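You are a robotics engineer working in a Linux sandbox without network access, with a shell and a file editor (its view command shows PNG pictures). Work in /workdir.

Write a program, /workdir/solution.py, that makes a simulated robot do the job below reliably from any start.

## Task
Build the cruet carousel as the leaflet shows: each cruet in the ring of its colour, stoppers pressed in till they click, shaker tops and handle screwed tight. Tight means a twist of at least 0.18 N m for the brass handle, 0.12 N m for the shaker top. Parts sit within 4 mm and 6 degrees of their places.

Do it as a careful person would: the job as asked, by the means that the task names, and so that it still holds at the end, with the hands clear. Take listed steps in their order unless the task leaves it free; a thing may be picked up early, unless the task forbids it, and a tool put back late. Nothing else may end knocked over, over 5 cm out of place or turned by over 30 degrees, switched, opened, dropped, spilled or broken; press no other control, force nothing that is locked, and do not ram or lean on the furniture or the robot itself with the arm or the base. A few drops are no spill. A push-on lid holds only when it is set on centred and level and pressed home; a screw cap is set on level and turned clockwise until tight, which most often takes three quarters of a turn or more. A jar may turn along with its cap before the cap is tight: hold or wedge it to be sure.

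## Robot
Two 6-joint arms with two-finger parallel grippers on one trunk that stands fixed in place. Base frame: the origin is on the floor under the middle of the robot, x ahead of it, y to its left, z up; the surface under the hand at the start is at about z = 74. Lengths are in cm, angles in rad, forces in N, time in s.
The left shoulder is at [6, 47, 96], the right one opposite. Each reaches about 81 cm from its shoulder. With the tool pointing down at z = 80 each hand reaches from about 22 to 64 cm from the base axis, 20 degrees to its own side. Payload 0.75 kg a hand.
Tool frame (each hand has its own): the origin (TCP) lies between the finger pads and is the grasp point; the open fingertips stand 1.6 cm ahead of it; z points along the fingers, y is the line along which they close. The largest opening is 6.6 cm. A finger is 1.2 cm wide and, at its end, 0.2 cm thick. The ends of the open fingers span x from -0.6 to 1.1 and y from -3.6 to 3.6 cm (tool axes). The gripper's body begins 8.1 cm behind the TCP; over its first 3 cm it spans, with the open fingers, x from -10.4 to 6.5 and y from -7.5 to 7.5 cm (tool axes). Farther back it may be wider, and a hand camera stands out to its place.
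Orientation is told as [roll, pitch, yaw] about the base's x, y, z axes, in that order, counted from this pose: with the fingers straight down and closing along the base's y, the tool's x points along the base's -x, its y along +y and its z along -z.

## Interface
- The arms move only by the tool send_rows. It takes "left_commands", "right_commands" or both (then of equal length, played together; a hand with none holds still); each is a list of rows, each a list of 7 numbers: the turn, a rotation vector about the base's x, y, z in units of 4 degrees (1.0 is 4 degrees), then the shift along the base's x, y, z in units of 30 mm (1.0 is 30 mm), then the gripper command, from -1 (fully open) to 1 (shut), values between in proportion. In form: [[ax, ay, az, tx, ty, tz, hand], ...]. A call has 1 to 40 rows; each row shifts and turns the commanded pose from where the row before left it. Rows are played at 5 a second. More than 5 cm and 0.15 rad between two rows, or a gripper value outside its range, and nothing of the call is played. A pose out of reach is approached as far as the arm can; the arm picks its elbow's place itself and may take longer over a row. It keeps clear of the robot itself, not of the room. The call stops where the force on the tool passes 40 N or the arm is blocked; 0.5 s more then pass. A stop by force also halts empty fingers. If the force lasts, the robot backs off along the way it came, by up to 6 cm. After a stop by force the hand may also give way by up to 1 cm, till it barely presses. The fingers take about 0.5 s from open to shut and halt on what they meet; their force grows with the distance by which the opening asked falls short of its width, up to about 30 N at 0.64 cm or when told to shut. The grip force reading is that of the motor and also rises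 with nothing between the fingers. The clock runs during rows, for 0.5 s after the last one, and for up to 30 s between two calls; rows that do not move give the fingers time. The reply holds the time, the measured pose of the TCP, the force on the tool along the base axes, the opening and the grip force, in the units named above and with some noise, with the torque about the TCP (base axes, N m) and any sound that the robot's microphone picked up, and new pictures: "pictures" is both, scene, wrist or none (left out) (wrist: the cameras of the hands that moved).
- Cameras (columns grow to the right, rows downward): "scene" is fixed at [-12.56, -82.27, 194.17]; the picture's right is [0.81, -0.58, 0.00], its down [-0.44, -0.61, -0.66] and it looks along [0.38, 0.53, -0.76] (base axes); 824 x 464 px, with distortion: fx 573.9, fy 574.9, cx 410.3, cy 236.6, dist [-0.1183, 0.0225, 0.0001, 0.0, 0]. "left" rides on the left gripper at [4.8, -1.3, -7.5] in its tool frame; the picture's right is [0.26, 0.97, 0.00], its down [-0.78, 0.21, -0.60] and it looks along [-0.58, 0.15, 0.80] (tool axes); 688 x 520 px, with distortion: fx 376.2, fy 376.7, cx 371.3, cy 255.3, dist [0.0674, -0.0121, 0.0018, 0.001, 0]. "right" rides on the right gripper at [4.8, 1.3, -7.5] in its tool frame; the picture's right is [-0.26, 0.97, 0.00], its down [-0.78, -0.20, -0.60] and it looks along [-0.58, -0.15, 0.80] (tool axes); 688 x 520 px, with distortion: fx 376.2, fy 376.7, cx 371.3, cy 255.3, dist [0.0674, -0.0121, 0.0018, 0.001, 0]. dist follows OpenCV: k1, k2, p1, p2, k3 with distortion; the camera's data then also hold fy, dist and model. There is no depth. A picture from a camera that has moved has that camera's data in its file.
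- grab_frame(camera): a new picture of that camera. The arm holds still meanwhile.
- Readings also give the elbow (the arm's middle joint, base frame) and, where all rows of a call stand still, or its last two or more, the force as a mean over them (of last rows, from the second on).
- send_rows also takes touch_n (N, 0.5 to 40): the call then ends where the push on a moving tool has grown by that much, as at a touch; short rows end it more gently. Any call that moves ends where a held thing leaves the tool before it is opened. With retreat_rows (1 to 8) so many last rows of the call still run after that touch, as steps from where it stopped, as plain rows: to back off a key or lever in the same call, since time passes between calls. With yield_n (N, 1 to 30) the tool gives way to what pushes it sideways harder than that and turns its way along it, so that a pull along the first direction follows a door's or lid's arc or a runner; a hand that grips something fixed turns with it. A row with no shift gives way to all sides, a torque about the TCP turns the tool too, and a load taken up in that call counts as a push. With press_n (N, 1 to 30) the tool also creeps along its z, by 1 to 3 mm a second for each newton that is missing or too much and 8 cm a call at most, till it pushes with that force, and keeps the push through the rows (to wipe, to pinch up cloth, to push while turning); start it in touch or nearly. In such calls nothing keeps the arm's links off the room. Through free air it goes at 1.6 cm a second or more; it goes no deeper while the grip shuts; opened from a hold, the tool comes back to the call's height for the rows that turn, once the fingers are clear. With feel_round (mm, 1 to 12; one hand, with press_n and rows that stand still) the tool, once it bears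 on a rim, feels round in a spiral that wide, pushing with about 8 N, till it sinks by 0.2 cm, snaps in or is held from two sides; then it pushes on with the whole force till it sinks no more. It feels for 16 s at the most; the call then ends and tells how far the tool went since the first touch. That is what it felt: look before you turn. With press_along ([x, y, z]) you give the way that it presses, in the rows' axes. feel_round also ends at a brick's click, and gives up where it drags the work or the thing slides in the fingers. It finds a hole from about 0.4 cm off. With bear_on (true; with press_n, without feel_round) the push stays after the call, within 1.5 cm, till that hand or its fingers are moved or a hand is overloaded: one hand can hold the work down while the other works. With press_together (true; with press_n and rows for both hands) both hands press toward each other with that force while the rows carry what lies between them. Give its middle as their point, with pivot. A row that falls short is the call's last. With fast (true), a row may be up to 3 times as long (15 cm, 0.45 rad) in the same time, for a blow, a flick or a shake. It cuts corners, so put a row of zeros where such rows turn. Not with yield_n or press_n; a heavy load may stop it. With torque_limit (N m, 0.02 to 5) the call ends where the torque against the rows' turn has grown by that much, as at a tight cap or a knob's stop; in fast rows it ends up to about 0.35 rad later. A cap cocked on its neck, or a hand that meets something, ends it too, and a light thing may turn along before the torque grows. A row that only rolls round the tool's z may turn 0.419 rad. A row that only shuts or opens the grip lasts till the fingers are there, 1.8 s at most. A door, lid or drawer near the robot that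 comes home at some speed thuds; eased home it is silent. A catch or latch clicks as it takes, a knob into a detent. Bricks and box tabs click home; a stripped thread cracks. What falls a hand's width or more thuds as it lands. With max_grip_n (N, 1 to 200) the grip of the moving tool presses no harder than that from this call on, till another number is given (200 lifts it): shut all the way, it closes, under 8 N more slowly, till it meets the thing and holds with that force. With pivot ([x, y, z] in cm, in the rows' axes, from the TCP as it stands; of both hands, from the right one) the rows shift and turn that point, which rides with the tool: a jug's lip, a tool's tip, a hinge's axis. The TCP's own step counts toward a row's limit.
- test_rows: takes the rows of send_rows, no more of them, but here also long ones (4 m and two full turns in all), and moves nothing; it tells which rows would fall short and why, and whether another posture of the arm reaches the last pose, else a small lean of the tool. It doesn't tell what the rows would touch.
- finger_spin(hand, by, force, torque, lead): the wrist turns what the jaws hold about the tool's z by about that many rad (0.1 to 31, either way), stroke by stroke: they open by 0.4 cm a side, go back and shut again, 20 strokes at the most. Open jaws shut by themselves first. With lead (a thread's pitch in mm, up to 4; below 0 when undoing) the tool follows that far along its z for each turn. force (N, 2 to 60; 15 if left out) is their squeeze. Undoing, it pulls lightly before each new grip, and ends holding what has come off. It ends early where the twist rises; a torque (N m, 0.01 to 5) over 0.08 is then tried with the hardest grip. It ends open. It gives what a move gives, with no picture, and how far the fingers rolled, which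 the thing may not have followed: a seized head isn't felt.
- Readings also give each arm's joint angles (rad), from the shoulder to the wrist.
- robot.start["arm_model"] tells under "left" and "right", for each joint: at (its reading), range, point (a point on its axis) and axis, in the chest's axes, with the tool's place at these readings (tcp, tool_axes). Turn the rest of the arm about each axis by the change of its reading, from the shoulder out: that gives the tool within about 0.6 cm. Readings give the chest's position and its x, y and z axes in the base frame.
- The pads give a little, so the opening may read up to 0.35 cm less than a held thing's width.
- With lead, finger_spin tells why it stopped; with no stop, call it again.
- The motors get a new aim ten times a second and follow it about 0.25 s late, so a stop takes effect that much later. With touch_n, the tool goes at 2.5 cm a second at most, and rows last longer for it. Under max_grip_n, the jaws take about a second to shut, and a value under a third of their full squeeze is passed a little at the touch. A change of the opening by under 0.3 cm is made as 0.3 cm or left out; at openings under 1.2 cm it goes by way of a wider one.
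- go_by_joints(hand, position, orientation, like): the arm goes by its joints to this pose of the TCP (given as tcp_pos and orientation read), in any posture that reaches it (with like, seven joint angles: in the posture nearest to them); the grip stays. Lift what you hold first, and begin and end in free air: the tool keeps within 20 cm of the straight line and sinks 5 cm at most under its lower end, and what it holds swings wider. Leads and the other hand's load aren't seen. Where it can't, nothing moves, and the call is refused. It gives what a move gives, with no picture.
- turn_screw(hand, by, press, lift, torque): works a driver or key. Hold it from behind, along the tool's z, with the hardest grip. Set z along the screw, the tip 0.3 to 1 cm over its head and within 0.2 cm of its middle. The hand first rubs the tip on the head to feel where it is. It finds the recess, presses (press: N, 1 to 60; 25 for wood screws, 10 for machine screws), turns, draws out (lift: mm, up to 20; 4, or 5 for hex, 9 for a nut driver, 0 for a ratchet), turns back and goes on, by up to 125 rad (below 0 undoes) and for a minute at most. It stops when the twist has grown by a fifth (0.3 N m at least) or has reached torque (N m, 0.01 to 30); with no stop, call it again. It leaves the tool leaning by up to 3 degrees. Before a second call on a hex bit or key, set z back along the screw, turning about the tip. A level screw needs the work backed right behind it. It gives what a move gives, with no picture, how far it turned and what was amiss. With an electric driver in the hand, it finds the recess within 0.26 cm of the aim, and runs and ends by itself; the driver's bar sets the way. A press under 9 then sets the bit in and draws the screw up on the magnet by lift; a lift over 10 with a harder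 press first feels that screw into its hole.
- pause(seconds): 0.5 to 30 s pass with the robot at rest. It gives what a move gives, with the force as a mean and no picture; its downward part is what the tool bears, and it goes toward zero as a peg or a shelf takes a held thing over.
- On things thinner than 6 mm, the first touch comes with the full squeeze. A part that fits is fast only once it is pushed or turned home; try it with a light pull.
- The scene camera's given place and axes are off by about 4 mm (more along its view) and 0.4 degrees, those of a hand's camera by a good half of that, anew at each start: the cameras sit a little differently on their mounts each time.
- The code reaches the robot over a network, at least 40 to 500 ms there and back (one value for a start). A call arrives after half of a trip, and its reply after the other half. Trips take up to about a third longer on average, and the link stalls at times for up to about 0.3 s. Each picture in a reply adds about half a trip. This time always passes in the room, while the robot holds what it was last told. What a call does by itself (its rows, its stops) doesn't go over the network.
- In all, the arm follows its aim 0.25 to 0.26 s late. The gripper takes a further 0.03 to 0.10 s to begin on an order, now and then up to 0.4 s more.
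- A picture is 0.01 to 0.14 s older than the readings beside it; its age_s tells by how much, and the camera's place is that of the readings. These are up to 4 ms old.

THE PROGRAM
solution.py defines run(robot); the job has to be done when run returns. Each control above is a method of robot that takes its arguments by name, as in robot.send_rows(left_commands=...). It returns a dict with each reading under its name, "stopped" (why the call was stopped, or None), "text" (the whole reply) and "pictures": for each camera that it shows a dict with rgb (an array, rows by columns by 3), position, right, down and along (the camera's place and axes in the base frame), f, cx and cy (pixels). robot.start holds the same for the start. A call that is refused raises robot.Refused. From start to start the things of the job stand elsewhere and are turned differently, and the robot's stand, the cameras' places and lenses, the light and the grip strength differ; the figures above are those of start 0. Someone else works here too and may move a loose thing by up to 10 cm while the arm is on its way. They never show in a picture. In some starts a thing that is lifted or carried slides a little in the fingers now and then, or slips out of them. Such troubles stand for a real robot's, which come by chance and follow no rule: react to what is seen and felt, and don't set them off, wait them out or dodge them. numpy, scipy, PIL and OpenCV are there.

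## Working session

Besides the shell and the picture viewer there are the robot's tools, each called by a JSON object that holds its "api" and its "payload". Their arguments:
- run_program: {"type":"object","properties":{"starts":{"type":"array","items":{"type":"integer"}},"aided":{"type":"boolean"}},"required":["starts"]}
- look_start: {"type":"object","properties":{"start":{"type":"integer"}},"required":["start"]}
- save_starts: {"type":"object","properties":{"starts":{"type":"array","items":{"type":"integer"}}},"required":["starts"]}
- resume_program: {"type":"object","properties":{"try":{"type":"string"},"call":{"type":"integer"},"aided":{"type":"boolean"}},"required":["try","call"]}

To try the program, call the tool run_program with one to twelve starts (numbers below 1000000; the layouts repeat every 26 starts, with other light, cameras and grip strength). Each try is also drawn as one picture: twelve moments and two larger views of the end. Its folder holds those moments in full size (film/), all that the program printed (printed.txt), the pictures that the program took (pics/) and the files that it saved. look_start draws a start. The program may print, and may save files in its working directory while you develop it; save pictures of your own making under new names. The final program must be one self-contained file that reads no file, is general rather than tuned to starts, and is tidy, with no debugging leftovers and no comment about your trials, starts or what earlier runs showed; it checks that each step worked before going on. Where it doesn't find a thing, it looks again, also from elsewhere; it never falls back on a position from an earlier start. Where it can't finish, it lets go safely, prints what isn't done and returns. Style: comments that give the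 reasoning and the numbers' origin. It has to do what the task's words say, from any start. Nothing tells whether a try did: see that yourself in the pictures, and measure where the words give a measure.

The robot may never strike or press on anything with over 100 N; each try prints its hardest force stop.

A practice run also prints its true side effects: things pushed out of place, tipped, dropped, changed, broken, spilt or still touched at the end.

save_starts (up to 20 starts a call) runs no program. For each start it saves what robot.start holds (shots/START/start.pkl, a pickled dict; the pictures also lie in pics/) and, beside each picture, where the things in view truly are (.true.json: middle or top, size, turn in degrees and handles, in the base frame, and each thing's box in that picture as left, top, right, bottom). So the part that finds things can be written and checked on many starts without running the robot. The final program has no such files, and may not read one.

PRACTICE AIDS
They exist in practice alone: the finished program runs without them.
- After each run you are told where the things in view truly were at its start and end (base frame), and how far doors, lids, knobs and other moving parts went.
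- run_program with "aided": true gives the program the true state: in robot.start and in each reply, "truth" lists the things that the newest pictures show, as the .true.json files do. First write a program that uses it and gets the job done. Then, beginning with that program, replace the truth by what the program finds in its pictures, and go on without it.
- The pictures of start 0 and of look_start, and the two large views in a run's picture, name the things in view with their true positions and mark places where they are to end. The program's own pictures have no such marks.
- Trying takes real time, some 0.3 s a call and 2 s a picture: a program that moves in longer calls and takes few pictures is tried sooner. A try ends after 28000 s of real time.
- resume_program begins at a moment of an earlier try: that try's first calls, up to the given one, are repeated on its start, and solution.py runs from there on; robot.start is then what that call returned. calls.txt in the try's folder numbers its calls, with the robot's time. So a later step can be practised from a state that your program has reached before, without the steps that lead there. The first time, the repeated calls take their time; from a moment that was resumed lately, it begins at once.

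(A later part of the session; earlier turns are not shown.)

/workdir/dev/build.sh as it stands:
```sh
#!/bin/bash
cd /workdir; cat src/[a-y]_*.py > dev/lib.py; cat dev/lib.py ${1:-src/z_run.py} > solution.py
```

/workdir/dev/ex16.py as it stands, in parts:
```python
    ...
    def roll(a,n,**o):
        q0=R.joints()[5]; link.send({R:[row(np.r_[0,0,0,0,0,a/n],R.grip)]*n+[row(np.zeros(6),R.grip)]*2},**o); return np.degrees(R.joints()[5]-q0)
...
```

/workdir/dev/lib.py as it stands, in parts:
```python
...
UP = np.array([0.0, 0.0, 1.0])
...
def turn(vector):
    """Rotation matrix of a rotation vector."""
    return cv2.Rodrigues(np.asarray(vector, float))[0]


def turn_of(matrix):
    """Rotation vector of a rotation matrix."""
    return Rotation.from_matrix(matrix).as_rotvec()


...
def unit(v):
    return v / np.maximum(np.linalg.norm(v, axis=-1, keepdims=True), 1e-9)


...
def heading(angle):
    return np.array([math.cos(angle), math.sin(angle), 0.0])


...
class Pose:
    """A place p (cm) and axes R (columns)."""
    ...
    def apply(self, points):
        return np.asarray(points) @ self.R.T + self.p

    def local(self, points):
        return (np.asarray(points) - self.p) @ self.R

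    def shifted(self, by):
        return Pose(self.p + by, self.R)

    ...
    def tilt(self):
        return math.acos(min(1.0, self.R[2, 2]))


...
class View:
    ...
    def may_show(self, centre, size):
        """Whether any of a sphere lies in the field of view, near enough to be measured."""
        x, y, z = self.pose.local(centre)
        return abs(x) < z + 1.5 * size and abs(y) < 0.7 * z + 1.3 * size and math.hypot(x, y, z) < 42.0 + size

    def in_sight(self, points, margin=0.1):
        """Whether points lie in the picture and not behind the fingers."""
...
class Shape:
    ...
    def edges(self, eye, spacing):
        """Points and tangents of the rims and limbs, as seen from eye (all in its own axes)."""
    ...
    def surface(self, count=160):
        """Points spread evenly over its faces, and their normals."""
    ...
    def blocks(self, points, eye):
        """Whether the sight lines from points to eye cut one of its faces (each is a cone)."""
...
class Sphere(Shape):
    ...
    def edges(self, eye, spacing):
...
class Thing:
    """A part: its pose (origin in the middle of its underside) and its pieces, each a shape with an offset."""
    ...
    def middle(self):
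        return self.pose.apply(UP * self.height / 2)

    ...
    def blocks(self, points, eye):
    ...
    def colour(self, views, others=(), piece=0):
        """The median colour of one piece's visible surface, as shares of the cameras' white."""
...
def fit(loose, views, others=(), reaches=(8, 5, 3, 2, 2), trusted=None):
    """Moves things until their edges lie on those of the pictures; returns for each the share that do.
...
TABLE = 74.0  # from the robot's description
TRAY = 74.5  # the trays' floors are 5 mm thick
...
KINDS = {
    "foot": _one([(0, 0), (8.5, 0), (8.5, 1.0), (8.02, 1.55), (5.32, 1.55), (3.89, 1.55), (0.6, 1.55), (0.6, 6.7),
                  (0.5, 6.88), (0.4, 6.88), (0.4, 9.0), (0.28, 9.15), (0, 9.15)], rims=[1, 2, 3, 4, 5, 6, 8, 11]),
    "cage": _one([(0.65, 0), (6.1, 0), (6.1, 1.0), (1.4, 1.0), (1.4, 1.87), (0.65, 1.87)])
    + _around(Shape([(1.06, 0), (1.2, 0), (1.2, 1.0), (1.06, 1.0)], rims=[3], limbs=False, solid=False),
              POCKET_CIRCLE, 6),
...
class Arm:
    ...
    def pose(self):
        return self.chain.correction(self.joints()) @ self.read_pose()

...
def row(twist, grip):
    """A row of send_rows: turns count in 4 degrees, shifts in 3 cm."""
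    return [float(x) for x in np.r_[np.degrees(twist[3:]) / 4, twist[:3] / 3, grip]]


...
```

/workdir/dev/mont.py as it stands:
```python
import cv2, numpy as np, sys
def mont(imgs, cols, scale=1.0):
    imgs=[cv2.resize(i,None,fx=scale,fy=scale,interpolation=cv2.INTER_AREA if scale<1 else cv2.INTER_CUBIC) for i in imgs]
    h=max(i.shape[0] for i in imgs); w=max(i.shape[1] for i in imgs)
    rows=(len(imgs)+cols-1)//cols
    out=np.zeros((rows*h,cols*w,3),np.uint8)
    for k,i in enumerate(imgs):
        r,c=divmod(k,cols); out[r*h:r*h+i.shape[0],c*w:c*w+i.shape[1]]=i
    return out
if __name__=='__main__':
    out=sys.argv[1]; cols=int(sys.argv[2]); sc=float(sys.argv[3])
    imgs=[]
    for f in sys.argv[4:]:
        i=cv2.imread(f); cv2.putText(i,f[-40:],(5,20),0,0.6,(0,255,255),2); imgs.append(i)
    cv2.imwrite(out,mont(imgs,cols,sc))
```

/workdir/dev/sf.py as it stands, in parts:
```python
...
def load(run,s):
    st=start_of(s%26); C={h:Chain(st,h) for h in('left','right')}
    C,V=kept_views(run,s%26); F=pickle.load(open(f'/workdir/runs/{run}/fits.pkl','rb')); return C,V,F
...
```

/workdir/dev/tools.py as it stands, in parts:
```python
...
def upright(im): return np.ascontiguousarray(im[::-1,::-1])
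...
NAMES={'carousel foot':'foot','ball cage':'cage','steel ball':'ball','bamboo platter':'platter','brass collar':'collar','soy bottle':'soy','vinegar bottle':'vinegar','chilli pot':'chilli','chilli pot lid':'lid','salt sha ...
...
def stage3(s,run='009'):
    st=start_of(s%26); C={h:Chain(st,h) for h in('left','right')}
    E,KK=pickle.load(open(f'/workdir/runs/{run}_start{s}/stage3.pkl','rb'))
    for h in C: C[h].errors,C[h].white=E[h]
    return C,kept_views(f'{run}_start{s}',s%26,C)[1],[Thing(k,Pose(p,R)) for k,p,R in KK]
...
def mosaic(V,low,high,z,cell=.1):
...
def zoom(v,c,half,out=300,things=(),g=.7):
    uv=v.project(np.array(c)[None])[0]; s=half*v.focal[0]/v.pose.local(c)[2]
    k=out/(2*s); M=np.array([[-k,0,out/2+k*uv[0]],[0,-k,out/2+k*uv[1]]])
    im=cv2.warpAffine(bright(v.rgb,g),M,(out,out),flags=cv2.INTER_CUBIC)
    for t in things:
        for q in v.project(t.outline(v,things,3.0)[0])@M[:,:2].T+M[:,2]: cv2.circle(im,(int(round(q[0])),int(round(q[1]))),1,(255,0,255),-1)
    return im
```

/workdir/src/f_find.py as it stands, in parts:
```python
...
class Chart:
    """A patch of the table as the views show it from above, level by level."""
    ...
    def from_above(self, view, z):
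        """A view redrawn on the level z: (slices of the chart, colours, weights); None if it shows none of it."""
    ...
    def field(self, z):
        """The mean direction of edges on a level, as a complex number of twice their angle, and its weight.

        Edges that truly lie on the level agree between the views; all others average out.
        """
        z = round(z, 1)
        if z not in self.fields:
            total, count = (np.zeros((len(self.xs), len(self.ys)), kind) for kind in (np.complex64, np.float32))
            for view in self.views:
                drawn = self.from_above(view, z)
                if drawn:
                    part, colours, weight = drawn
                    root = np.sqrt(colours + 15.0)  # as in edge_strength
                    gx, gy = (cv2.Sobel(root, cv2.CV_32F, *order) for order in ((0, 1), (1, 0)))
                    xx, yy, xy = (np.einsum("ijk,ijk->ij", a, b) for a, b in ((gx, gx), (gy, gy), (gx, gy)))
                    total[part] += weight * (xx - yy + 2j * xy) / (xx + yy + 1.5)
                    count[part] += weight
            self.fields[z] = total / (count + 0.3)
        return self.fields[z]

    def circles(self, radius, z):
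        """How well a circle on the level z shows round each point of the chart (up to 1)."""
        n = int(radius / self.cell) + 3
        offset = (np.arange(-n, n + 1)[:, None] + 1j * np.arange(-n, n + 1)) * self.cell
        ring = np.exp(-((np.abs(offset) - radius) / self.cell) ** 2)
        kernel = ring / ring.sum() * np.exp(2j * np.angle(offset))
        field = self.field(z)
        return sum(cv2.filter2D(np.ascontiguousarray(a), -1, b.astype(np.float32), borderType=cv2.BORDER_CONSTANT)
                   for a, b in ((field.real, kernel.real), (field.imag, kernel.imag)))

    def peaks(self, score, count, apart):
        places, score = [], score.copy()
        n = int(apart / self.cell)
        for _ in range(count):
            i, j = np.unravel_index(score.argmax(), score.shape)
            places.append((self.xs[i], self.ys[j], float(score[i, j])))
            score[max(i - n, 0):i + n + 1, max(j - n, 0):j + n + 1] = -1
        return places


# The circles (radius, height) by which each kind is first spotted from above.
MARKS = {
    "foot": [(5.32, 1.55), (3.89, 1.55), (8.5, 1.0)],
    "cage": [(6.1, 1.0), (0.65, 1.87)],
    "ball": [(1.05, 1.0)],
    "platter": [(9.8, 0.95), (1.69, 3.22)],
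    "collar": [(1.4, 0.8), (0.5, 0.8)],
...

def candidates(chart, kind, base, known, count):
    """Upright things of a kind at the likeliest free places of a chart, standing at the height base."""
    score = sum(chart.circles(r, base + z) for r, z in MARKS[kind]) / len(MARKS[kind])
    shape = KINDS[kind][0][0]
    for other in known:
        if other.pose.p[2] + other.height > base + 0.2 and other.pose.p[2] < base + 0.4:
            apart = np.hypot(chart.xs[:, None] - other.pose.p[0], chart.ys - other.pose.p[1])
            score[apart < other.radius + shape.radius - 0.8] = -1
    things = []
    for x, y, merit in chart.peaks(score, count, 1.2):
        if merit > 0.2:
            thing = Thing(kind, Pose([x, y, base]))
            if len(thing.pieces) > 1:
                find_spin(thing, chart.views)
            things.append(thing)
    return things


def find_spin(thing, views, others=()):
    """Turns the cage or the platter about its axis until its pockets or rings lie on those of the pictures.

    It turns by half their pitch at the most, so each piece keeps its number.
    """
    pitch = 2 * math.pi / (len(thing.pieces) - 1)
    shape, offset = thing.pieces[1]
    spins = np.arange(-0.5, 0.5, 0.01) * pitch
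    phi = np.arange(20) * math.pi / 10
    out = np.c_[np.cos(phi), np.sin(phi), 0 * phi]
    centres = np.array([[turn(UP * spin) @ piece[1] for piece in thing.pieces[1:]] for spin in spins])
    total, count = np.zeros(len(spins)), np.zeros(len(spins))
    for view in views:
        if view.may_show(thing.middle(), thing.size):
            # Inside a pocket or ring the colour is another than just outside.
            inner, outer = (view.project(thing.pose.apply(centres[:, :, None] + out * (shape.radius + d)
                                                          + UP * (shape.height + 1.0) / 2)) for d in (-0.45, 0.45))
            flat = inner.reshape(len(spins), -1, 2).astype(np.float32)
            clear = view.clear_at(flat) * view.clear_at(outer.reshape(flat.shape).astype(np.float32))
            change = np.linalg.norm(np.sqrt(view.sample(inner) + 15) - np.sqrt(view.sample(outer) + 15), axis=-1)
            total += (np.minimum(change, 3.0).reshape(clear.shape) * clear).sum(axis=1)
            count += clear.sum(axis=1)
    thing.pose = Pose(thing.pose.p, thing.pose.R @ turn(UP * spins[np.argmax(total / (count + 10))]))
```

{"api": "resume_program", "payload": {"try": "021_start1", "call": 557, "aided": true}}

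```text
start 1: the program ran to its end; ended at 949 s after 81 calls; force stops 2, the hardest at 43 N; side effects: none; picture: runs/024_start1/film.png
truly, at the start (base frame, cm): carousel foot middle [36.4, -3.1, 78.6], turned 101.0 degrees; ball cage middle [48.6, -39.0, 75.4], turned -90.0 degrees; steel ball middle [33.0, 38.5, 75.5], turned 161.0 degrees; steel ball middle [28.9, 33.7, 75.5], turned -120.0 degrees; steel ball middle [26.3, 28.8, 75.5], turned -90.0 degrees; steel ball middle [26.3, 24.2, 75.5], turned -90.0 degrees; steel ball middle [26.3, 19.6, 75.5], turned -90.0 degrees; steel ball middle [26.3, 15.0, 75.5], turned -90.0 degrees; bamboo platter middle [43.3, 22.7, 76.1], turned -90.0 degrees; brass collar middle [39.4, 38.8, 74.9], turned -94.0 degrees; soy bottle middle [51.9, -27.0, 78.3], turned 170.0 degrees; vinegar bottle middle [37.8, -43.1, 78.3], turned 108.0 degrees; chilli pot middle [44.3, -20.3, 76.9], turned -90.0 degrees; chilli pot lid middle [38.9, -28.9, 75.9], turned -105.0 degrees; salt shaker middle [45.1, -28.9, 77.5], turned 72.0 degrees; pepper shaker middle [37.8, -18.7, 77.5], turned 8.0 degrees
truly, at the end (base frame, cm): carousel foot middle [31.3, -5.6, 78.6], turned 100.0 degrees; ball cage middle [31.3, -5.5, 76.5], turned -46.0 degrees; bamboo platter middle [31.3, -5.6, 79.2], turned -126.0 degrees; brass collar middle [31.3, -5.6, 81.3], turned -159.0 degrees; soy bottle middle [36.9, -9.5, 82.4], turned -156.0 degrees; vinegar bottle middle [36.8, -1.7, 82.4], turned -179.0 degrees; chilli pot middle [29.1, 0.8, 81.0], turned -66.0 degrees; chilli pot lid middle [29.1, 0.7, 84.1], turned -76.0 degrees; salt shaker middle [24.5, -5.7, 81.6], turned 92.0 degrees; pepper shaker middle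 [29.3, -12.1, 81.6], turned 165.0 degrees; brass handle middle [31.3, -5.6, 84.8], turned 171.0 degrees; bottle stopper middle [31.1, -18.4, 75.7], turned -45.0 degrees; bottle stopper middle [36.9, -9.5, 86.5], turned 41.0 degrees; shaker top middle [29.3, -12.1, 84.1], turned 104.0 degrees; shaker top middle [26.7, -40.9, 75.3], turned -113.0 degrees; cruet tray middle [39.8, -31.5, 74.6], turned -90.0 degrees
{'b': (-119.0, 79.2), 'p': (21.0, 81.7), 's': (139.0, 84.6)}
6 1.4 0.03 14.5 {'b': (-118.0, 79.2), 'p': (20.0, 81.6), 's': (99.0, 84.5)} 
6 1.2 0.0 14.3 {'b': (-118.0, 79.2), 'p': (19.0, 81.6), 's': (58.0, 84.5)} 
6 0.8 0.05 12.7 {'b': (-119.0, 79.2), 'p': (17.0, 81.6), 's': (18.0, 84.4)} 
6 0.6 0.01 12.7 {'b': (-118.0, 79.2), 'p': (17.0, 81.6), 's': (-22.0, 84.4)} 
11 -0.3 0.05 22.0 {'b': (-117.0, 79.2), 'p': (16.0, 81.5), 's': (-62.0, 84.3)} 
11 -1.6 0.05 20.2 {'b': (-118.0, 79.2), 'p': (15.0, 81.5), 's': (-102.0, 84.3)} 
11 -2.0 0.0 22.9 {'b': (-119.0, 79.2), 'p': (14.0, 81.5), 's': (-141.0, 84.3)} 
11 -2.3 0.0 21.5 {'b': (-117.0, 79.2), 'p': (14.0, 81.5), 's': (179.0, 84.2)} 
11 0.2 0.03 19.7 {'b': (-119.0, 79.3), 'p': (12.0, 81.5), 's': (139.0, 84.2)} 
11 -0.7 0.09 20.5 {'b': (-121.0, 79.3), 'p': (10.0, 81.5), 's': (99.0, 84.1)} 
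11 -1.0 0.07 20.5 {'b': (-121.0, 79.2), 'p': (10.0, 81.5), 's': (59.0, 84.1)} 
11 -1.3 0.1 21.4 {'b': (-120.0, 79.2), 'p': (10.0, 81.5), 's': (19.0, 84.1)} 
16 -0.6 0.1 26.0 {'b': (-118.0, 79.3), 'p': (12.0, 81.5), 's': (-21.0, 84.0)} 
16 -3.8 0.1 24.7 {'b': (-121.0, 79.3), 'p': (6.0, 81.5), 's': (-55.0, 84.0)} 
16 -7.3 0.32 28.5 {'b': (-124.0, 79.2), 'p': (-27.0, 81.5), 's': (-87.0, 84.0)} 
16 -7.3 0.43 36.2 {'b': (-124.0, 79.2), 'p': (-66.0, 81.5), 's': (-127.0, 84.1)} 
16 -4.2 0.19 23.4 {'b': (-126.0, 79.2), 'p': (-95.0, 81.6), 's': (-156.0, 84.1)} 
16 -7.1 0.36 31.0 {'b': (-126.0, 79.2), 'p': (-130.0, 81.6), 's': (169.0, 84.1)} 
16 -6.7 -0.11 2.8 {'b': (-124.0, 79.2), 'p': (-160.0, 81.6), 's': (139.0, 84.1)} 
16 -7.1 0.12 18.2 {'b': (-124.0, 79.2), 'p': (151.0, 81.6), 's': (90.0, 84.1)} 
21 15.3 -0.02 0.4 {'b': (-126.0, 79.2), 'p': (167.0, 81.6), 's': (106.0, 84.1)} 
21 9.5 0.04 13.1 {'b': (-127.0, 79.3), 'p': (166.0, 81.5), 's': (105.0, 84.0)} 
21 9.3 0.07 21.7 {'b': (-125.0, 79.3), 'p': (167.0, 81.5), 's': (106.0, 84.0)} 
21 9.3 0.18 20.9 {'b': (-126.0, 79.3), 'p': (165.0, 81.5), 's': (104.0, 84.0)}
```

```bash
cd /workdir; head -12 runs/021_start1/printed.txt | cut -c1-200; cd dev; cat > t30.py <<'E'
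from tools import *
seen={}
for s in range(26):
    for f in glob.glob(f'/workdir/shots/{s}/pics/*.true.json'):
        for t in json.load(open(f))['things']:
            if t['name'] not in NAMES: seen.setdefault(t['name'],[]).append((s,t['centre'],t.get('size'),[v for k,v in t.items() if 'turn' in k or 'yaw' in k]))
for k,v in seen.items(): print(k,len(v),v[:4])
ims=[]
for s in(3,19):
    C,V,K=stage3(s); ims.append(mosaic(V,(18,-62),(80,56),75.1,.08)[0])
cv2.imwrite('../v/a.png',np.vstack(ims))
E
python t30.py
```

```text
  look soy 0.48 stopper 0.62 target [-0.64 -1.47 -0.17] hold [ 0.   0.1  0.2 -0.4 -0.1  0. ]
  appr [ 0.3 -0.4 13.5 -0.1  0.2]
  lower 0.45 [-0.3 -0.2  4.4 -0.2  0.1] F [1.3, 0.9, 3.1] [-0.19, 0.1, 0.03] 
3 [-1.3 -1.3  0.9  0.5  0.2] [ 0.08  0.1  -0.13 -0.25  0.08  0.38] [ 0.44 -0.94 -1.02  0.16 -0.38  0.04] [0.5, 2.1, 1.6] 
6 [ 1.   0.2 -0.9 -0.3  0.1] [-0.03  0.46  0.37  0.2   0.29 -0.03] [ 0.07 -4.77 -2.13  0.12  0.5   0.02] [-1.6, -1.6, 10.0] 
9 [ 1.5  0.5 -1.4 -0.2 -0.3] [ 0.12  0.95  0.55 -0.12  0.36 -0.13] [-0.03 -8.69 -6.24 -0.1  -0.8  -0.03] [3.8, 4.3, 17.2] 
12 [ 1.  -0.7 -1.3 -0.2  0. ] [0.06 1.36 0.71 0.12 0.05 0.35] [-0.68 -8.92 -4.64 -0.25  0.32 -0.01] [-0.1, -2.3, 18.1] 
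15 [ 0.4 -1.3 -2.3  0.   0.2] [ 0.08  1.55  0.93  0.01 -0.14 -0.34] [ -0.37 -10.97  -7.06   0.07  -0.37   0.02] [3.1, 2.6, 22.2] ['heard: snap']
18 [ 1.3 -0.6 -2.5 -0.1 -0.2] [ 0.17  2.02  1.04 -0.15  0.17  0.77] [ -0.23 -13.12  -7.83   0.01   0.09  -0.04] [2.0, 1.5, 27.1] 
21 [ 1.  -1.3 -2.5 -0.3  0.2] [ 0.03  2.35  1.27  0.22 -0.06 -0.24] [ -0.55 -13.63  -8.05  -0.04  -0.18   0.  ] [1.7, 0.3, 27.3] 
24 [ 0.8 -1.2 -2.6 -0.  -0.1] [ 0.18  2.67  1.45 -0.21 -0.06  0.21] [ -0.15 -15.26  -9.43   0.13  -0.34   0.04] [2.5, 2.6, 30.8] 
27 [ 1.3 -1.  -3.4 -0.4  0. ] [0.05 2.99 1.52 0.13 0.22 0.03] [ -0.2  -16.87 -10.31   0.09  -0.38  -0.01] [2.5, 2.3, 33.9] 
```

View /workdir/v/a.png

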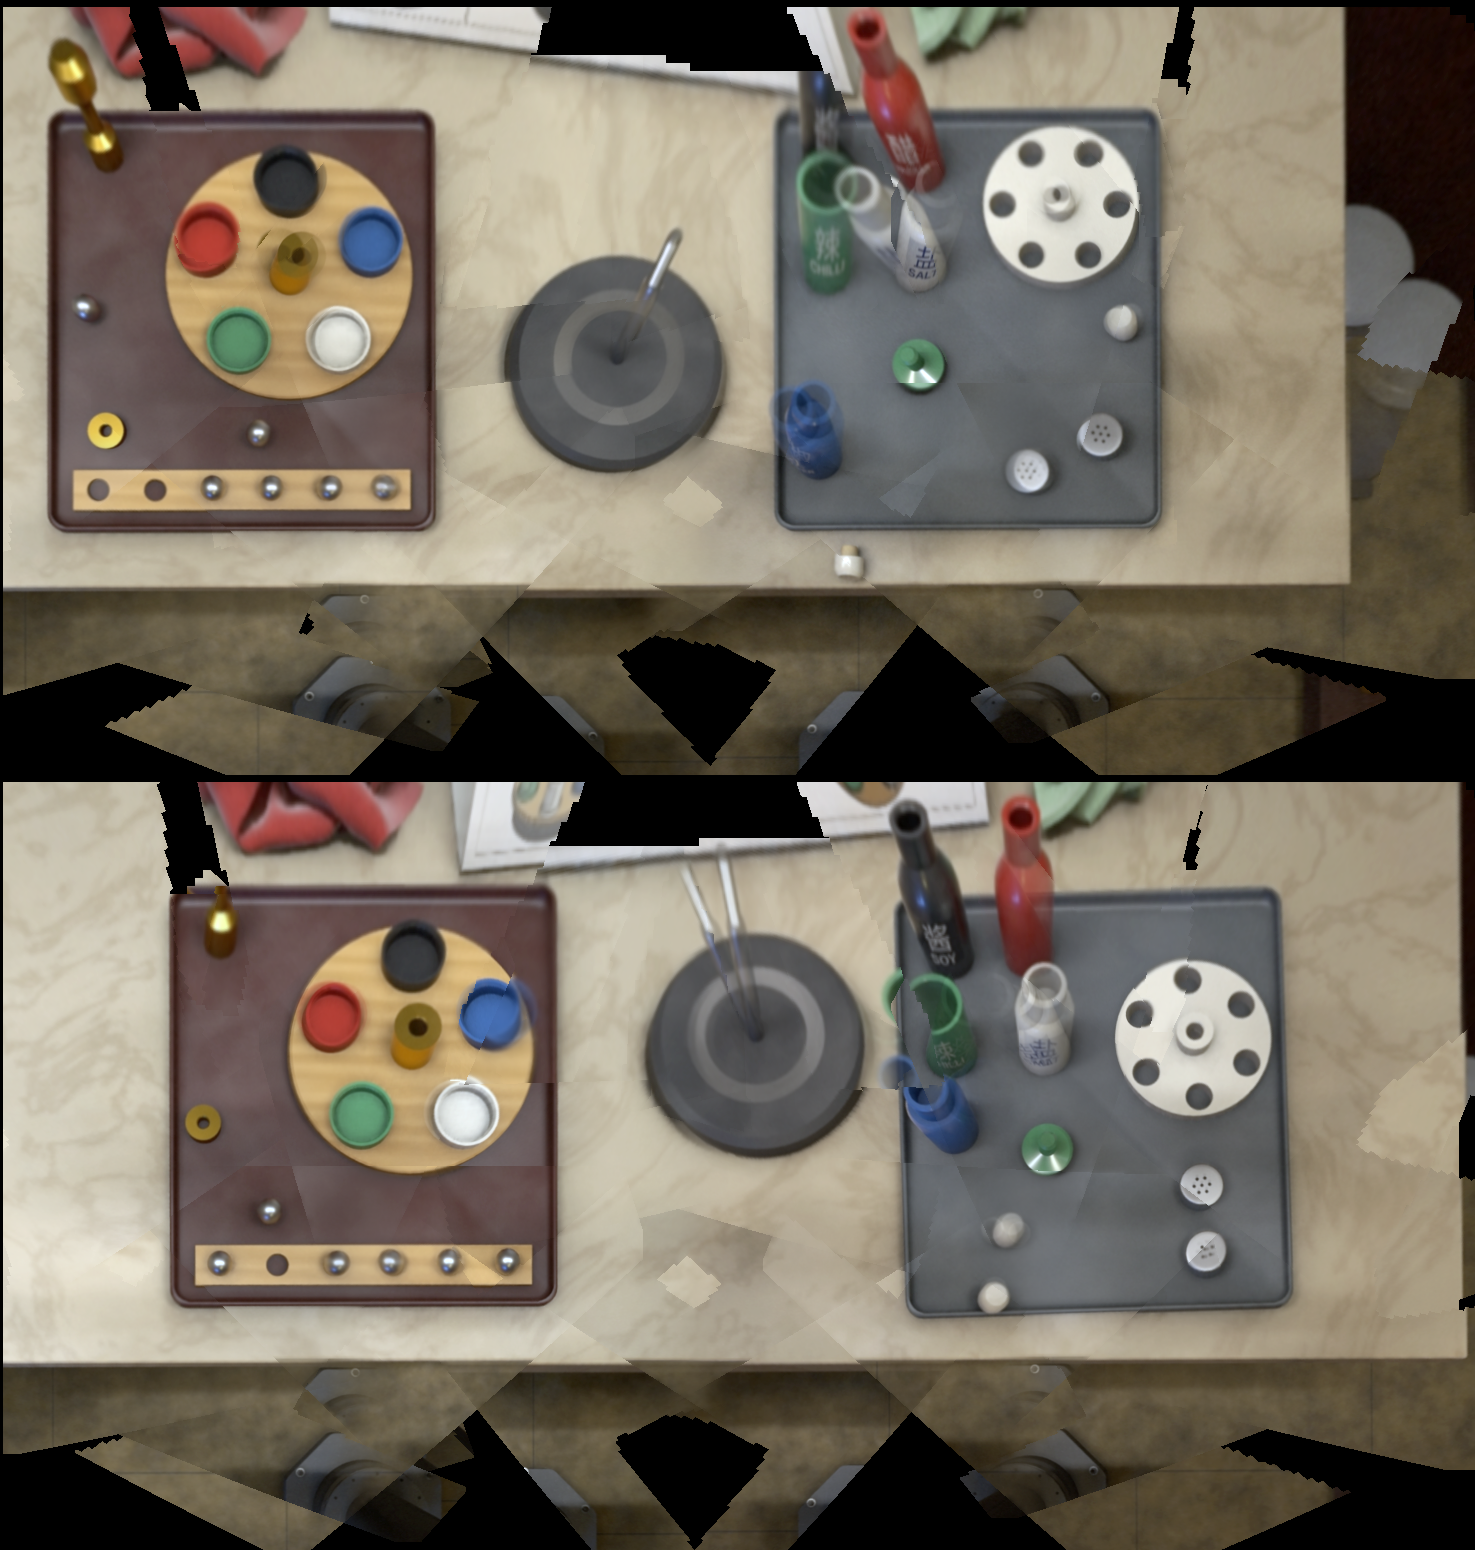

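```bash
cd /workdir; python - <<'E'
s=open('src/f_find.py').read()
a=s.index('    def circles(self, radius, z):'); b=s.index('    def peaks(self')
s=s[:a]+'''    def match(self, points, tangents):
        """How well edges through these points, with x and y counted from each place of the chart, show (up to 1)."""
        n = int(np.abs(points[:, :2]).max() / self.cell) + 3
        cells = np.round(points[:, :2] / self.cell).astype(int) + n
        twice = 2 * np.arctan2(tangents[:, 0], -tangents[:, 1])
        score = np.zeros((len(self.xs), len(self.ys)), np.float32)
        for z in np.unique(points[:, 2]):
            own = points[:, 2] == z
            for field, part in zip(self.field(z), (np.cos, np.sin)):
                kernel = np.zeros((2 * n + 1, 2 * n + 1), np.float32)
                np.add.at(kernel, tuple(cells[own].T), part(twice[own]) / len(points))
                score += cv2.filter2D(field.astype(np.float32), -1, cv2.GaussianBlur(kernel, (0, 0), 0.7),
                                      borderType=cv2.BORDER_CONSTANT)
        return score

    def cover(self):
        """How many views, by weight, show each place at the height of the trays."""
        count = np.zeros((len(self.xs), len(self.ys)), np.float32)
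        for part, _, weight in filter(None, (self.from_above(view, TRAY) for view in self.views)):
            count[part] += weight
        return count

'''+s[b:]
s=s.replace('''        """The mean direction of edges on a level, as a complex number of twice their angle, and its weight.
''','''        """The mean direction of edges on a level: cosine and sine of twice their normal's angle, by their strength.
''')
s=s.replace('''            total, count = (np.zeros((len(self.xs), len(self.ys)), kind) for kind in (np.complex64, np.float32))
''','''            total = np.zeros((3, len(self.xs), len(self.ys)), np.float32)
''')
s=s.replace('''                    total[part] += weight * (xx - yy + 2j * xy) / (xx + yy + 1.5)
                    count[part] += weight
            self.fields[z] = total / (count + 0.3)
''','''                    total[:, part[0], part[1]] += weight * np.array([xx - yy, 2 * xy, xx + yy + 1.5]) / (xx + yy + 1.5)
            self.fields[z] = (total[:2] / (total[2] + 0.3)).astype(np.float16)
''')
s=s.replace('''    score = sum(chart.circles(r, base + z) for r, z in MARKS[kind]) / len(MARKS[kind])
''','''    ring = np.array([heading(a) for a in np.arange(400) * math.pi / 200])
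    score = sum(chart.match(r * ring + UP * (base + z), np.cross(UP, ring)) for r, z in MARKS[kind]) / len(MARKS[kind])
''')
s+='''

class Plate:
    """A flat rectangle with round corners that lies roughly square to the robot: a tray or the ball strip."""

    def __init__(self, pose, half, corner):
        self.pose, self.half, self.corner = pose, np.array(half), corner

    def border(self, spacing, inset=0.0):
        """Points and tangents along its straight edges."""
        points, tangents = [], []
        for axis, sign in ((0, 1), (0, -1), (1, 1), (1, -1)):
            length = self.half[1 - axis] - max(self.corner, inset)
            for t in np.linspace(-length, length, int(2 * length / spacing) + 2):
                points.append(np.eye(3)[axis] * sign * (self.half[axis] - inset) + np.eye(3)[1 - axis] * t)
                tangents.append(np.eye(3)[1 - axis])
        return self.pose.apply(points), np.array(tangents) @ self.pose.R.T

    def outside(self, points):
        """How far points lie outside it, seen from above; below zero within."""
        beyond = np.abs((points[..., :2] - self.pose.p[:2]) @ self.pose.R[:2, :2]) - self.half
        return np.linalg.norm(np.maximum(beyond, 0), axis=-1) + np.minimum(beyond.max(axis=-1), 0)


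def find_plate(chart, half, corner, z, allowed):
    """The best match for a plate with its top at z and its middle at an allowed place: (score, plate)."""
    best = (-1.0, None)
    for yaw in np.radians(np.arange(-15.0, 15.1, 0.75)):
        plate = Plate(Pose(UP * z, turn(UP * yaw)), half, corner)
        (x, y, score), = chart.peaks(np.where(allowed, chart.match(*plate.border(chart.cell)), -1), 1, 1.0)
        plate.pose.p[:2] = x, y
        best = max(best, (score, plate), key=lambda b: b[0])
    return best
'''
open('src/f_find.py','w').write(s)
E
dev/build.sh /dev/null; cd dev; cat > t31.py <<'E'
from tools import *
for s in(3,19,0):
    C,V,K=stage3(s); ch=Chart(V,(15,-66),(84,64),.15); P=ch.points(0)
    for sg in(1,-1):
        t0=time.time(); sc,p=find_plate(ch,(16.7,15.4),1.5,75.1,sg*(P[...,1]-K[0].pose.p[1])>15); print(s,'%.2f'%sc,p.pose.p,np.degrees(turn_of(p.pose.R))[2],'%.1f s'%(time.time()-t0))
        c2=Chart(V,p.pose.p[:2]-20,p.pose.p[:2]+20,.06); out=[]
        for z in(74.6,74.9,75.2,75.5,75.8):
            F=c2.field(z).astype(np.float32)[0]; row=[]
            for ax in(0,1):
                Q=np.zeros((81,2,100,3)); Q[...,ax]=(np.arange(-20,61)[:,None]*.04+ (14.8 if ax==0 else 13.5))[:,:,None]*np.array([1,-1])[:,None]; Q[...,1-ax]=np.linspace(-13,13,100)
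                W=p.pose.apply(Q); I=np.clip(((W[...,:2]-[c2.xs[0],c2.ys[0]])/.06).round().astype(int),0,len(c2.xs)-2); pr=F[I[...,0],I[...,1]].mean(axis=2)*(1-2*ax)
                row.append([(round(np.arange(-20,61)[pr[:,k].argmax()]*.04+(14.8 if ax==0 else 13.5),2),round(float(pr[:,k].max()),2)) for k in(0,1)])
            print('   ',z,str(row).replace('np.float64',''))
        if sg>0:
            for z in(74.9,75.1):
              for hf in((1.6,13.4),(1.6,13.6),(1.7,13.5)):
                sc,q=find_plate(c2 if 0 else Chart(V,p.pose.p[:2]-20,p.pose.p[:2]+20,.1),hf,0,z,True); print('  strip',z,hf,'%.2f'%sc,p.pose.local(q.pose.p)[:2],end='')
              print()
E
python t31.py
```

```text
3 0.75 [54.15 36.6  75.1 ] 0.0 2.7 s
    74.6 [[((16.04), 0.45), ((16.56), 0.89)], [((15.82), 0.8), ((15.5), 0.88)]]
    74.9 [[((16.12), 0.46), ((14.96), 0.9)], [((15.62), 0.81), ((15.54), 0.9)]]
    75.2 [[((15.76), 0.47), ((16.32), 0.89)], [((15.5), 0.81), ((15.14), 0.86)]]
    75.5 [[((15.4), 0.49), ((16.4), 0.86)], [((15.34), 0.81), ((15.18), 0.79)]]
    75.8 [[((15.04), 0.49), ((16.44), 0.86)], [((15.02), 0.8), ((15.02), 0.68)]]
  strip 74.9 (1.6, 13.4) 0.85 [-13.3   0. ]  strip 74.9 (1.6, 13.6) 0.86 [-13.3   0. ]  strip 74.9 (1.7, 13.5) 0.83 [-13.3   0. ]
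  strip 75.1 (1.6, 13.4) 0.87 [-13.4   0. ]  strip 75.1 (1.6, 13.6) 0.86 [-13.4   0. ]  strip 75.1 (1.7, 13.5) 0.83 [-13.4   0. ]
3 0.66 [ 54.3  -21.45  75.1 ] 0.0 1.7 s
    74.6 [[((16.48), 0.36), ((16.68), 0.86)], [((15.74), 0.64), ((15.62), 0.73)]]
    74.9 [[((17.2), 0.36), ((16.44), 0.82)], [((15.58), 0.64), ((15.54), 0.78)]]
    75.2 [[((15.76), 0.37), ((16.56), 0.85)], [((15.5), 0.67), ((15.5), 0.75)]]
    75.5 [[((16.4), 0.37), ((16.64), 0.78)], [((15.38), 0.55), ((15.14), 0.71)]]
    75.8 [[((15.88), 0.38), ((16.92), 0.72)], [((15.02), 0.47), ((14.82), 0.62)]]
19 0.75 [54.15 26.85 75.1 ] 0.0 2.3 s
    74.6 [[((16.48), 0.55), ((16.68), 0.89)], [((15.62), 0.84), ((15.74), 0.7)]]
    74.9 [[((16.12), 0.56), ((14.96), 0.9)], [((15.58), 0.89), ((15.54), 0.76)]]
    75.2 [[((15.76), 0.57), ((14.96), 0.89)], [((15.5), 0.89), ((15.42), 0.8)]]
    75.5 [[((15.32), 0.57), ((16.64), 0.86)], [((15.14), 0.86), ((15.14), 0.72)]]
    75.8 [[((14.96), 0.56), ((16.52), 0.79)], [((15.14), 0.81), ((14.78), 0.64)]]
  strip 74.9 (1.6, 13.4) 0.85 [-13.3  -0. ]  strip 74.9 (1.6, 13.6) 0.87 [-13.3  -0. ]  strip 74.9 (1.7, 13.5) 0.84 [-13.3  -0. ]
  strip 75.1 (1.6, 13.4) 0.87 [-13.4  -0. ]  strip 75.1 (1.6, 13.6) 0.86 [-13.4  -0. ]  strip 75.1 (1.7, 13.5) 0.83 [-13.4  -0. ]
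19 0.67 [ 53.7 -31.5  75.1] 1.5 1.7 s
    74.6 [[((16.48), 0.33), ((16.8), 0.82)], [((14.9), 0.65), ((15.74), 0.79)]]
    74.9 [[((17.16), 0.35), ((16.84), 0.81)], [((15.54), 0.68), ((15.66), 0.82)]]
    75.2 [[((16.8), 0.35), ((16.68), 0.8)], [((15.14), 0.69), ((15.18), 0.83)]]
    75.5 [[((16.44), 0.36), ((16.72), 0.81)], [((15.18), 0.7), ((15.1), 0.81)]]
    75.8 [[((15.8), 0.37), ((16.56), 0.76)], [((15.1), 0.58), ((14.9), 0.75)]]
0 0.79 [44.25 16.95 75.1 ] -0.75 2.3 s
    74.6 [[((16.36), 0.81), ((15.12), 0.69)], [((15.5), 0.82), ((15.82), 0.87)]]
    74.9 [[((16.04), 0.82), ((15.08), 0.75)], [((15.5), 0.87), ((15.3), 0.81)]]
    75.2 [[((16.76), 0.82), ((15.12), 0.75)], [((15.1), 0.86), ((15.5), 0.85)]]
    75.5 [[((16.24), 0.82), ((15.08), 0.69)], [((15.18), 0.83), ((15.42), 0.62)]]
    75.8 [[((15.96), 0.82), ((16.28), 0.63)], [((14.98), 0.76), ((14.18), 0.55)]]
  strip 74.9 (1.6, 13.4) 0.77 [-13.5   -0.08]  strip 74.9 (1.6, 13.6) 0.77 [-13.5   -0.08]  strip 74.9 (1.7, 13.5) 0.74 [-13.5   -0.08]
  strip 75.1 (1.6, 13.4) 0.77 [-13.5   -0.08]  strip 75.1 (1.6, 13.6) 0.76 [-13.5   -0.08]  strip 75.1 (1.7, 13.5) 0.72 [-13.5   -0.08]
0 0.75 [ 45.   -41.25  75.1 ] 0.0 1.7 s
    74.6 [[((17.2), 0.53), ((16.64), 0.8)], [((15.62), 0.81), ((15.54), 0.74)]]
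    74.9 [[((17.0), 0.56), ((16.56), 0.81)], [((15.34), 0.83), ((15.38), 0.75)]]
    75.2 [[((16.72), 0.58), ((16.56), 0.81)], [((15.46), 0.86), ((15.14), 0.76)]]
    75.5 [[((16.48), 0.58), ((16.52), 0.81)], [((15.34), 0.77), ((14.94), 0.76)]]
    75.8 [[((16.16), 0.55), ((16.52), 0.81)], [((15.14), 0.64), ((15.02), 0.75)]]
```

```bash
cd /workdir; python - <<'E'
s=open('src/f_find.py').read()
a=s.index('def candidates(chart'); b=s.index('def find_spin(')
s=s[:a]+'''def rests(kind):
    """The poses in which a part can rest on level ground at height zero, the upright one first."""
    shape = KINDS[kind][0][0]
    poses = [Pose(np.zeros(3))]
    if kind not in ("foot", "cage", "platter", "ball"):
        section = np.r_[shape.section, shape.section * [-1, 1]]
        corners = section[ConvexHull(section).vertices]
        centre = np.array([0.0, shape.surface()[0][:, 2].mean()])
        for a, b in zip(corners, np.roll(corners, -1, axis=0)):
            nr, nz = unit((b - a)[::-1] * [1.0, -1.0])
            if nr > -1e-6 and nz > -0.99 and 0.15 < (centre - a) @ (b - a) / ((b - a) @ (b - a)) < 0.85:
                poses.append(Pose(UP * (a @ [nr, nz]), turn([0.0, math.atan2(nr, -nz), 0.0])))
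    return poses


def candidates(chart, kind, rest, free, count):
    """Things of a kind, resting in the pose rest, at the likeliest of the chart's free places."""
    thing = Thing(kind, rest)
    if thing.upright():
        ring = np.array([heading(a) for a in np.arange(400) * math.pi / 200])
        marks = [(r * ring + UP * (rest.p[2] + z), np.cross(UP, ring)) for r, z in MARKS[kind]]
        points, tangents = (np.concatenate(part) for part in zip(*marks))
        yaws = [0.0]
    else:
        # Its edges as seen from above, as far as they run level, each put on the nearest half centimetre.
        eye = rest.local(thing.middle() + [0.1, 0.1, 60.0])
        points, tangents = thing.pieces[0][0].edges(eye, 0.05)
        points, tangents = rest.apply(points), tangents @ rest.R.T
        keep = (np.abs(tangents[:, 2]) < 0.6) & ~thing.blocks(points, rest.apply(eye))
        points, tangents = points[keep] - thing.middle() * [1, 1, 0], tangents[keep]
        points[:, 2] = np.round(points[:, 2] * 2) / 2
        yaws = np.arange(1 if rest.R[2, 2] < -0.99 else 24) * math.pi / 12
    score, best_yaw = np.full(free.shape, -1.0), np.zeros(free.shape)
    for yaw in yaws:
        trial = chart.match(points @ turn(UP * yaw).T, tangents @ turn(UP * yaw).T)
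        better = free & (trial > score)
        score[better], best_yaw[better] = trial[better], yaw
    things = []
    for i, j in chart.peaks(score, count):
        if score[i, j] > 0.2:
            spun = Pose([chart.xs[i], chart.ys[j], 0.0], turn(UP * best_yaw[i, j]))
            things.append(Thing(kind, spun @ rest.shifted(-thing.middle() * [1, 1, 0])))
            if len(thing.pieces) > 1:
                find_spin(things[-1], chart.views)
    return things


'''+s[b:]
a=s.index('    def peaks(self'); b=s.index('# The circles (radius')
s=s[:a]+'''    def peaks(self, score, count):
        """The cells of the highest scores that lie at least 1.2 cm apart."""
        cells, score, n = [], score.copy(), int(1.2 / self.cell)
        for _ in range(count):
            i, j = np.unravel_index(score.argmax(), score.shape)
            cells.append((i, j))
            score[max(i - n, 0):i + n + 1, max(j - n, 0):j + n + 1] = -1
        return cells


'''+s[b:]
s=s.replace('''        (x, y, score), = chart.peaks(np.where(allowed, chart.match(*plate.border(chart.cell)), -1), 1, 1.0)
        plate.pose.p[:2] = x, y
        best = max(best, (score, plate), key=lambda b: b[0])
''','''        score = np.where(allowed, chart.match(*plate.border(chart.cell)), -1)
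        (i, j), = chart.peaks(score, 1)
        plate.pose.p[:2] = chart.xs[i], chart.ys[j]
        best = max(best, (score[i, j], plate), key=lambda b: b[0])
''').replace("np.arange(-15.0, 15.1, 0.75)","np.arange(-15.0, 15.1)")
s=s.replace("for z in np.unique(points[:, 2]):\n            own = points[:, 2] == z","for z in np.unique(points[:, 2].round(1)):\n            own = points[:, 2].round(1) == z")
open('src/f_find.py','w').write(s)
E
dev/build.sh /dev/null; cd dev; cat > t32.py <<'E'
from tools import *
for k in KINDS: print(k,[(round(r.p[2],2),round(math.degrees(r.tilt()))) for r in rests(k)],end='; ')
print()
for s in map(int,sys.argv[1:]):
    C,V,K=stage3(s); K=K[:3]; t0=time.time(); ch=Chart(V,(15,-66),(84,64),.2); P=ch.points(0)
    trays=[find_plate(ch,(16.7,15.5),1.5,75.2,sg*(P[...,1]-K[0].pose.p[1])>15)[1] for sg in(1,-1)]
    c=np.array([t.pose.p[:2] for t in trays]); ch=Chart(V,c.min(axis=0)-23,c.max(axis=0)+21); P=ch.points(0); out=np.min([t.outside(P) for t in trays],axis=0)
    def free(r,base):
        f=(out<-r) if base==TRAY else (out>r-.5)
        for o in K: f=f&(np.hypot(*(P[...,:2]-o.middle()[:2]).transpose(2,0,1))>o.radius+r-.6)
        return f
    print(s,'%.1f s'%(time.time()-t0))
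    for k,n in(('chilli',1),('salt',2),('soy',2),('handle',1),('lid',1),('top',2),('collar',1),('stopper',2),('ball',6)):
        L=[]; t0=time.time()
        for rest in rests(k) if k=='stopper' else rests(k)[:1]:
          for base in(TRAY,TABLE):
            for t in candidates(ch,k,rest.shifted(UP*base),free(KINDS[k][0][0].radius,base),n+3):
                sh=fit([([t],(.2,.2,0,0,0,.2))],V,K,(4,2,2))[t]; L.append((sh,t))
        L.sort(key=lambda x:-x[0]); 
        if k in('stopper','ball','handle'): print('  ',k,'%.1f s'%(time.time()-t0),' | '.join('%.2f %s%s'%(sh,'' if t.upright() else 'L%d %s'%(math.degrees(t.pose.tilt()),t.middle()[:2].round(1)),t.colour(V,K)) for sh,t in L[:n+2]))
        K+=[t for sh,t in L[:n] if sh>.38]
E
python t32.py 3 10 18 20 0
```

```text
foot [(np.float64(0.0), 0)]; cage [(np.float64(0.0), 0)]; ball [(np.float64(0.0), 0)]; platter [(np.float64(0.0), 0)]; collar [(np.float64(0.0), 0), (np.float64(1.4), 90), (np.float64(0.8), 180)]; handle [(np.float64(0.0), 0), (np.float64(1.26), 90), (np.float64(6.33), 180)]; pepper [(np.float64(0.0), 0), (np.float64(6.0), 180), (np.float64(2.0), 90)]; salt [(np.float64(0.0), 0), (np.float64(6.0), 180), (np.float64(2.0), 90)]; chilli [(np.float64(0.0), 0), (np.float64(2.0), 90), (np.float64(4.8), 180)]; vinegar [(np.float64(0.0), 0), (np.float64(7.62), 180), (np.float64(2.0), 90)]; soy [(np.float64(0.0), 0), (np.float64(7.62), 180), (np.float64(2.0), 90)]; lid [(np.float64(0.0), 0), (np.float64(2.8), 180), (np.float64(2.17), 129)]; stopper [(np.float64(0.0), 0), (np.float64(2.58), 180), (np.float64(0.45), 58), (np.float64(1.1), 90), (np.float64(2.23), 128)]; top [(np.float64(0.0), 0), (np.float64(1.66), 90), (np.float64(1.56), 180)]; 
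3 2.5 s
   handle 0.8 s 0.63 [0.36 0.23 0.05] | 0.24 [0.38 0.25 0.2 ] | 0.19 [0.61 0.55 0.39]
   stopper 22.2 s 0.56 [0.69 0.69 0.68] | 0.46 L90 [ 35.  -11.9][0.81 0.78 0.71] | 0.28 L180 [40.6 38.7][0.54 0.48 0.37] | 0.27 L90 [ 54.3 -33.8][0.64 0.64 0.64]
   ball 0.6 s 0.55 [0.47 0.41 0.31] | 0.51 [0.47 0.41 0.33] | 0.48 [0.46 0.4  0.31] | 0.37 [0.46 0.41 0.32] | 0.26 [0.38 0.33 0.3 ] | 0.25 [0.56 0.47 0.3 ] | 0.21 [0.37 0.33 0.32] | 0.15 [0.72 0.67 0.57]
10 2.0 s
   handle 0.9 s 0.64 [0.35 0.23 0.04] | 0.18 [0.69 0.64 0.53] | 0.16 [0.66 0.65 0.48]
   stopper 20.0 s 0.66 [0.65 0.66 0.64] | 0.43 L90 [ 30.6 -17.4][0.82 0.76 0.66] | 0.34 L180 [36.5 47.8][0.55 0.45 0.34] | 0.31 [0.39 0.35 0.37]
   ball 0.5 s 0.54 [0.47 0.41 0.33] | 0.52 [0.46 0.42 0.34] | 0.49 [0.49 0.42 0.32] | 0.46 [0.49 0.43 0.34] | 0.24 [0.75 0.7  0.61] | 0.21 [0.36 0.33 0.3 ] | 0.17 [0.79 0.74 0.65] | 0.17 [0.36 0.33 0.32]
18 1.9 s
   handle 0.9 s 0.62 [0.36 0.24 0.04] | 0.19 [0.7  0.58 0.48] | 0.14 [0.69 0.64 0.52]
   stopper 22.8 s 0.53 [0.7  0.69 0.65] | 0.38 L90 [ 25.8 -10.5][0.79 0.77 0.72] | 0.32 L128 [62.7 42.7][0.76 0.72 0.61] | 0.30 L128 [62.7 43.8][0.76 0.72 0.6 ]
   ball 0.5 s 0.54 [0.44 0.4  0.32] | 0.44 [0.44 0.38 0.31] | 0.40 [0.43 0.4  0.31] | 0.38 [0.37 0.33 0.27] | 0.30 [0.55 0.25 0.23] | 0.28 [0.33 0.29 0.24] | 0.22 [0.41 0.37 0.25] | 0.19 [0.31 0.26 0.24]
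20 2.0 s
   handle 0.8 s 0.63 [0.36 0.23 0.03] | 0.13 [0.67 0.61 0.5 ] | 0.12 [0.38 0.38 0.39]
   stopper 20.3 s 0.58 [0.74 0.71 0.65] | 0.44 L90 [ 30.4 -36.2][0.84 0.79 0.7 ] | 0.32 L180 [36.2  9.8][0.51 0.43 0.35] | 0.32 L57 [ 30.1 -36.2][0.84 0.78 0.62]
   ball 0.5 s 0.50 [0.44 0.39 0.31] | 0.47 [0.47 0.4  0.28] | 0.45 [0.37 0.33 0.28] | 0.40 [0.47 0.4  0.29] | 0.40 [0.44 0.38 0.29] | 0.25 [0.51 0.39 0.29] | 0.24 [0.82 0.81 0.79] | 0.23 [0.75 0.69 0.57]
0 1.8 s
   handle 0.8 s 0.57 [0.34 0.23 0.04] | 0.18 [0.68 0.59 0.43] | 0.16 [0.77 0.66 0.45]
   stopper 22.6 s 0.62 [0.66 0.66 0.6 ] | 0.62 [0.6  0.6  0.55] | 0.33 L57 [22.7 22. ][0.13 0.12 0.09] | 0.32 L180 [ 32.  -38.1][0.73 0.72 0.65]
   ball 0.6 s 0.49 [0.36 0.33 0.3 ] | 0.44 [0.43 0.38 0.28] | 0.43 [0.46 0.39 0.28] | 0.36 [0.46 0.38 0.29] | 0.35 [0.49 0.42 0.33] | 0.34 [0.43 0.37 0.31] | 0.16 [0.82 0.69 0.45] | 0.16 [0.18 0.17 0.13]
```

```bash
cd /workdir/dev; cat > t33.py <<'E'
from tools import *
ims=[]
for s in(10,18,20):
    C,V,K=stage3(s); ch=Chart(V,(15,-66),(84,64),.2); P=ch.points(0)
    tr=find_plate(ch,(16.7,15.5),1.5,75.2,(P[...,1]-K[0].pose.p[1])>15)[1]
    sc,st=find_plate(ch,(1.6,13.5),0,75.05,tr.outside(P)<0); print(s,sc,st.pose.p)
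    for k in range(6):
        c=st.pose.apply([0,(k-2.5)*4.6,.45]); vs=[v for v in V if v.in_sight(c[None])[0] and v.may_show(c,1)]; vs.sort(key=lambda v:np.linalg.norm(v.pose.p-c))
        t=Thing('ball',Pose(c-UP)); sh=fit([([t],(.2,.2,0,0,0,0))],V,K,(4,2,2))[t]; print(len(vs),'%.2f'%sh,(t.pose.p-c)[:2],end=' | ')
        for v in (vs+vs)[:2]: ims.append(zoom(v,c,1.9,115,[t] if v is vs[0] else []))
    print()
cv2.imwrite('../v/a.png',mont(ims,12))
E
python t33.py
```

```text
10 0.79031605 [36.6  36.4  75.05]
5 0.44 [-0.05  0.06] | 5 0.50 [-0.07  0.06] | 3 0.39 [-0.07  0.07] | 3 0.21 [-0.04  0.06] | 2 0.23 [-0.04  0.05] | 2 0.44 [-0.1   0.07] | 
18 0.7704467 [31.   37.   75.05]
3 0.53 [0.11 0.01] | 3 0.50 [0.08 0.03] | 2 0.17 [ 0.01 -0.01] | 2 0.14 [-0.   -0.02] | 3 0.44 [-0.04  0.  ] | 3 0.22 [-0.04  0.04] | 
20 0.816836 [36.4  16.4  75.05]
4 0.54 [-0.05 -0.04] | 2 0.62 [-0.04  0.  ] | 3 0.23 [0.04 0.01] | 2 0.41 [-0.01 -0.03] | 2 0.26 [ 0.01 -0.01] | 5 0.50 [0.01 0.  ] | 
```

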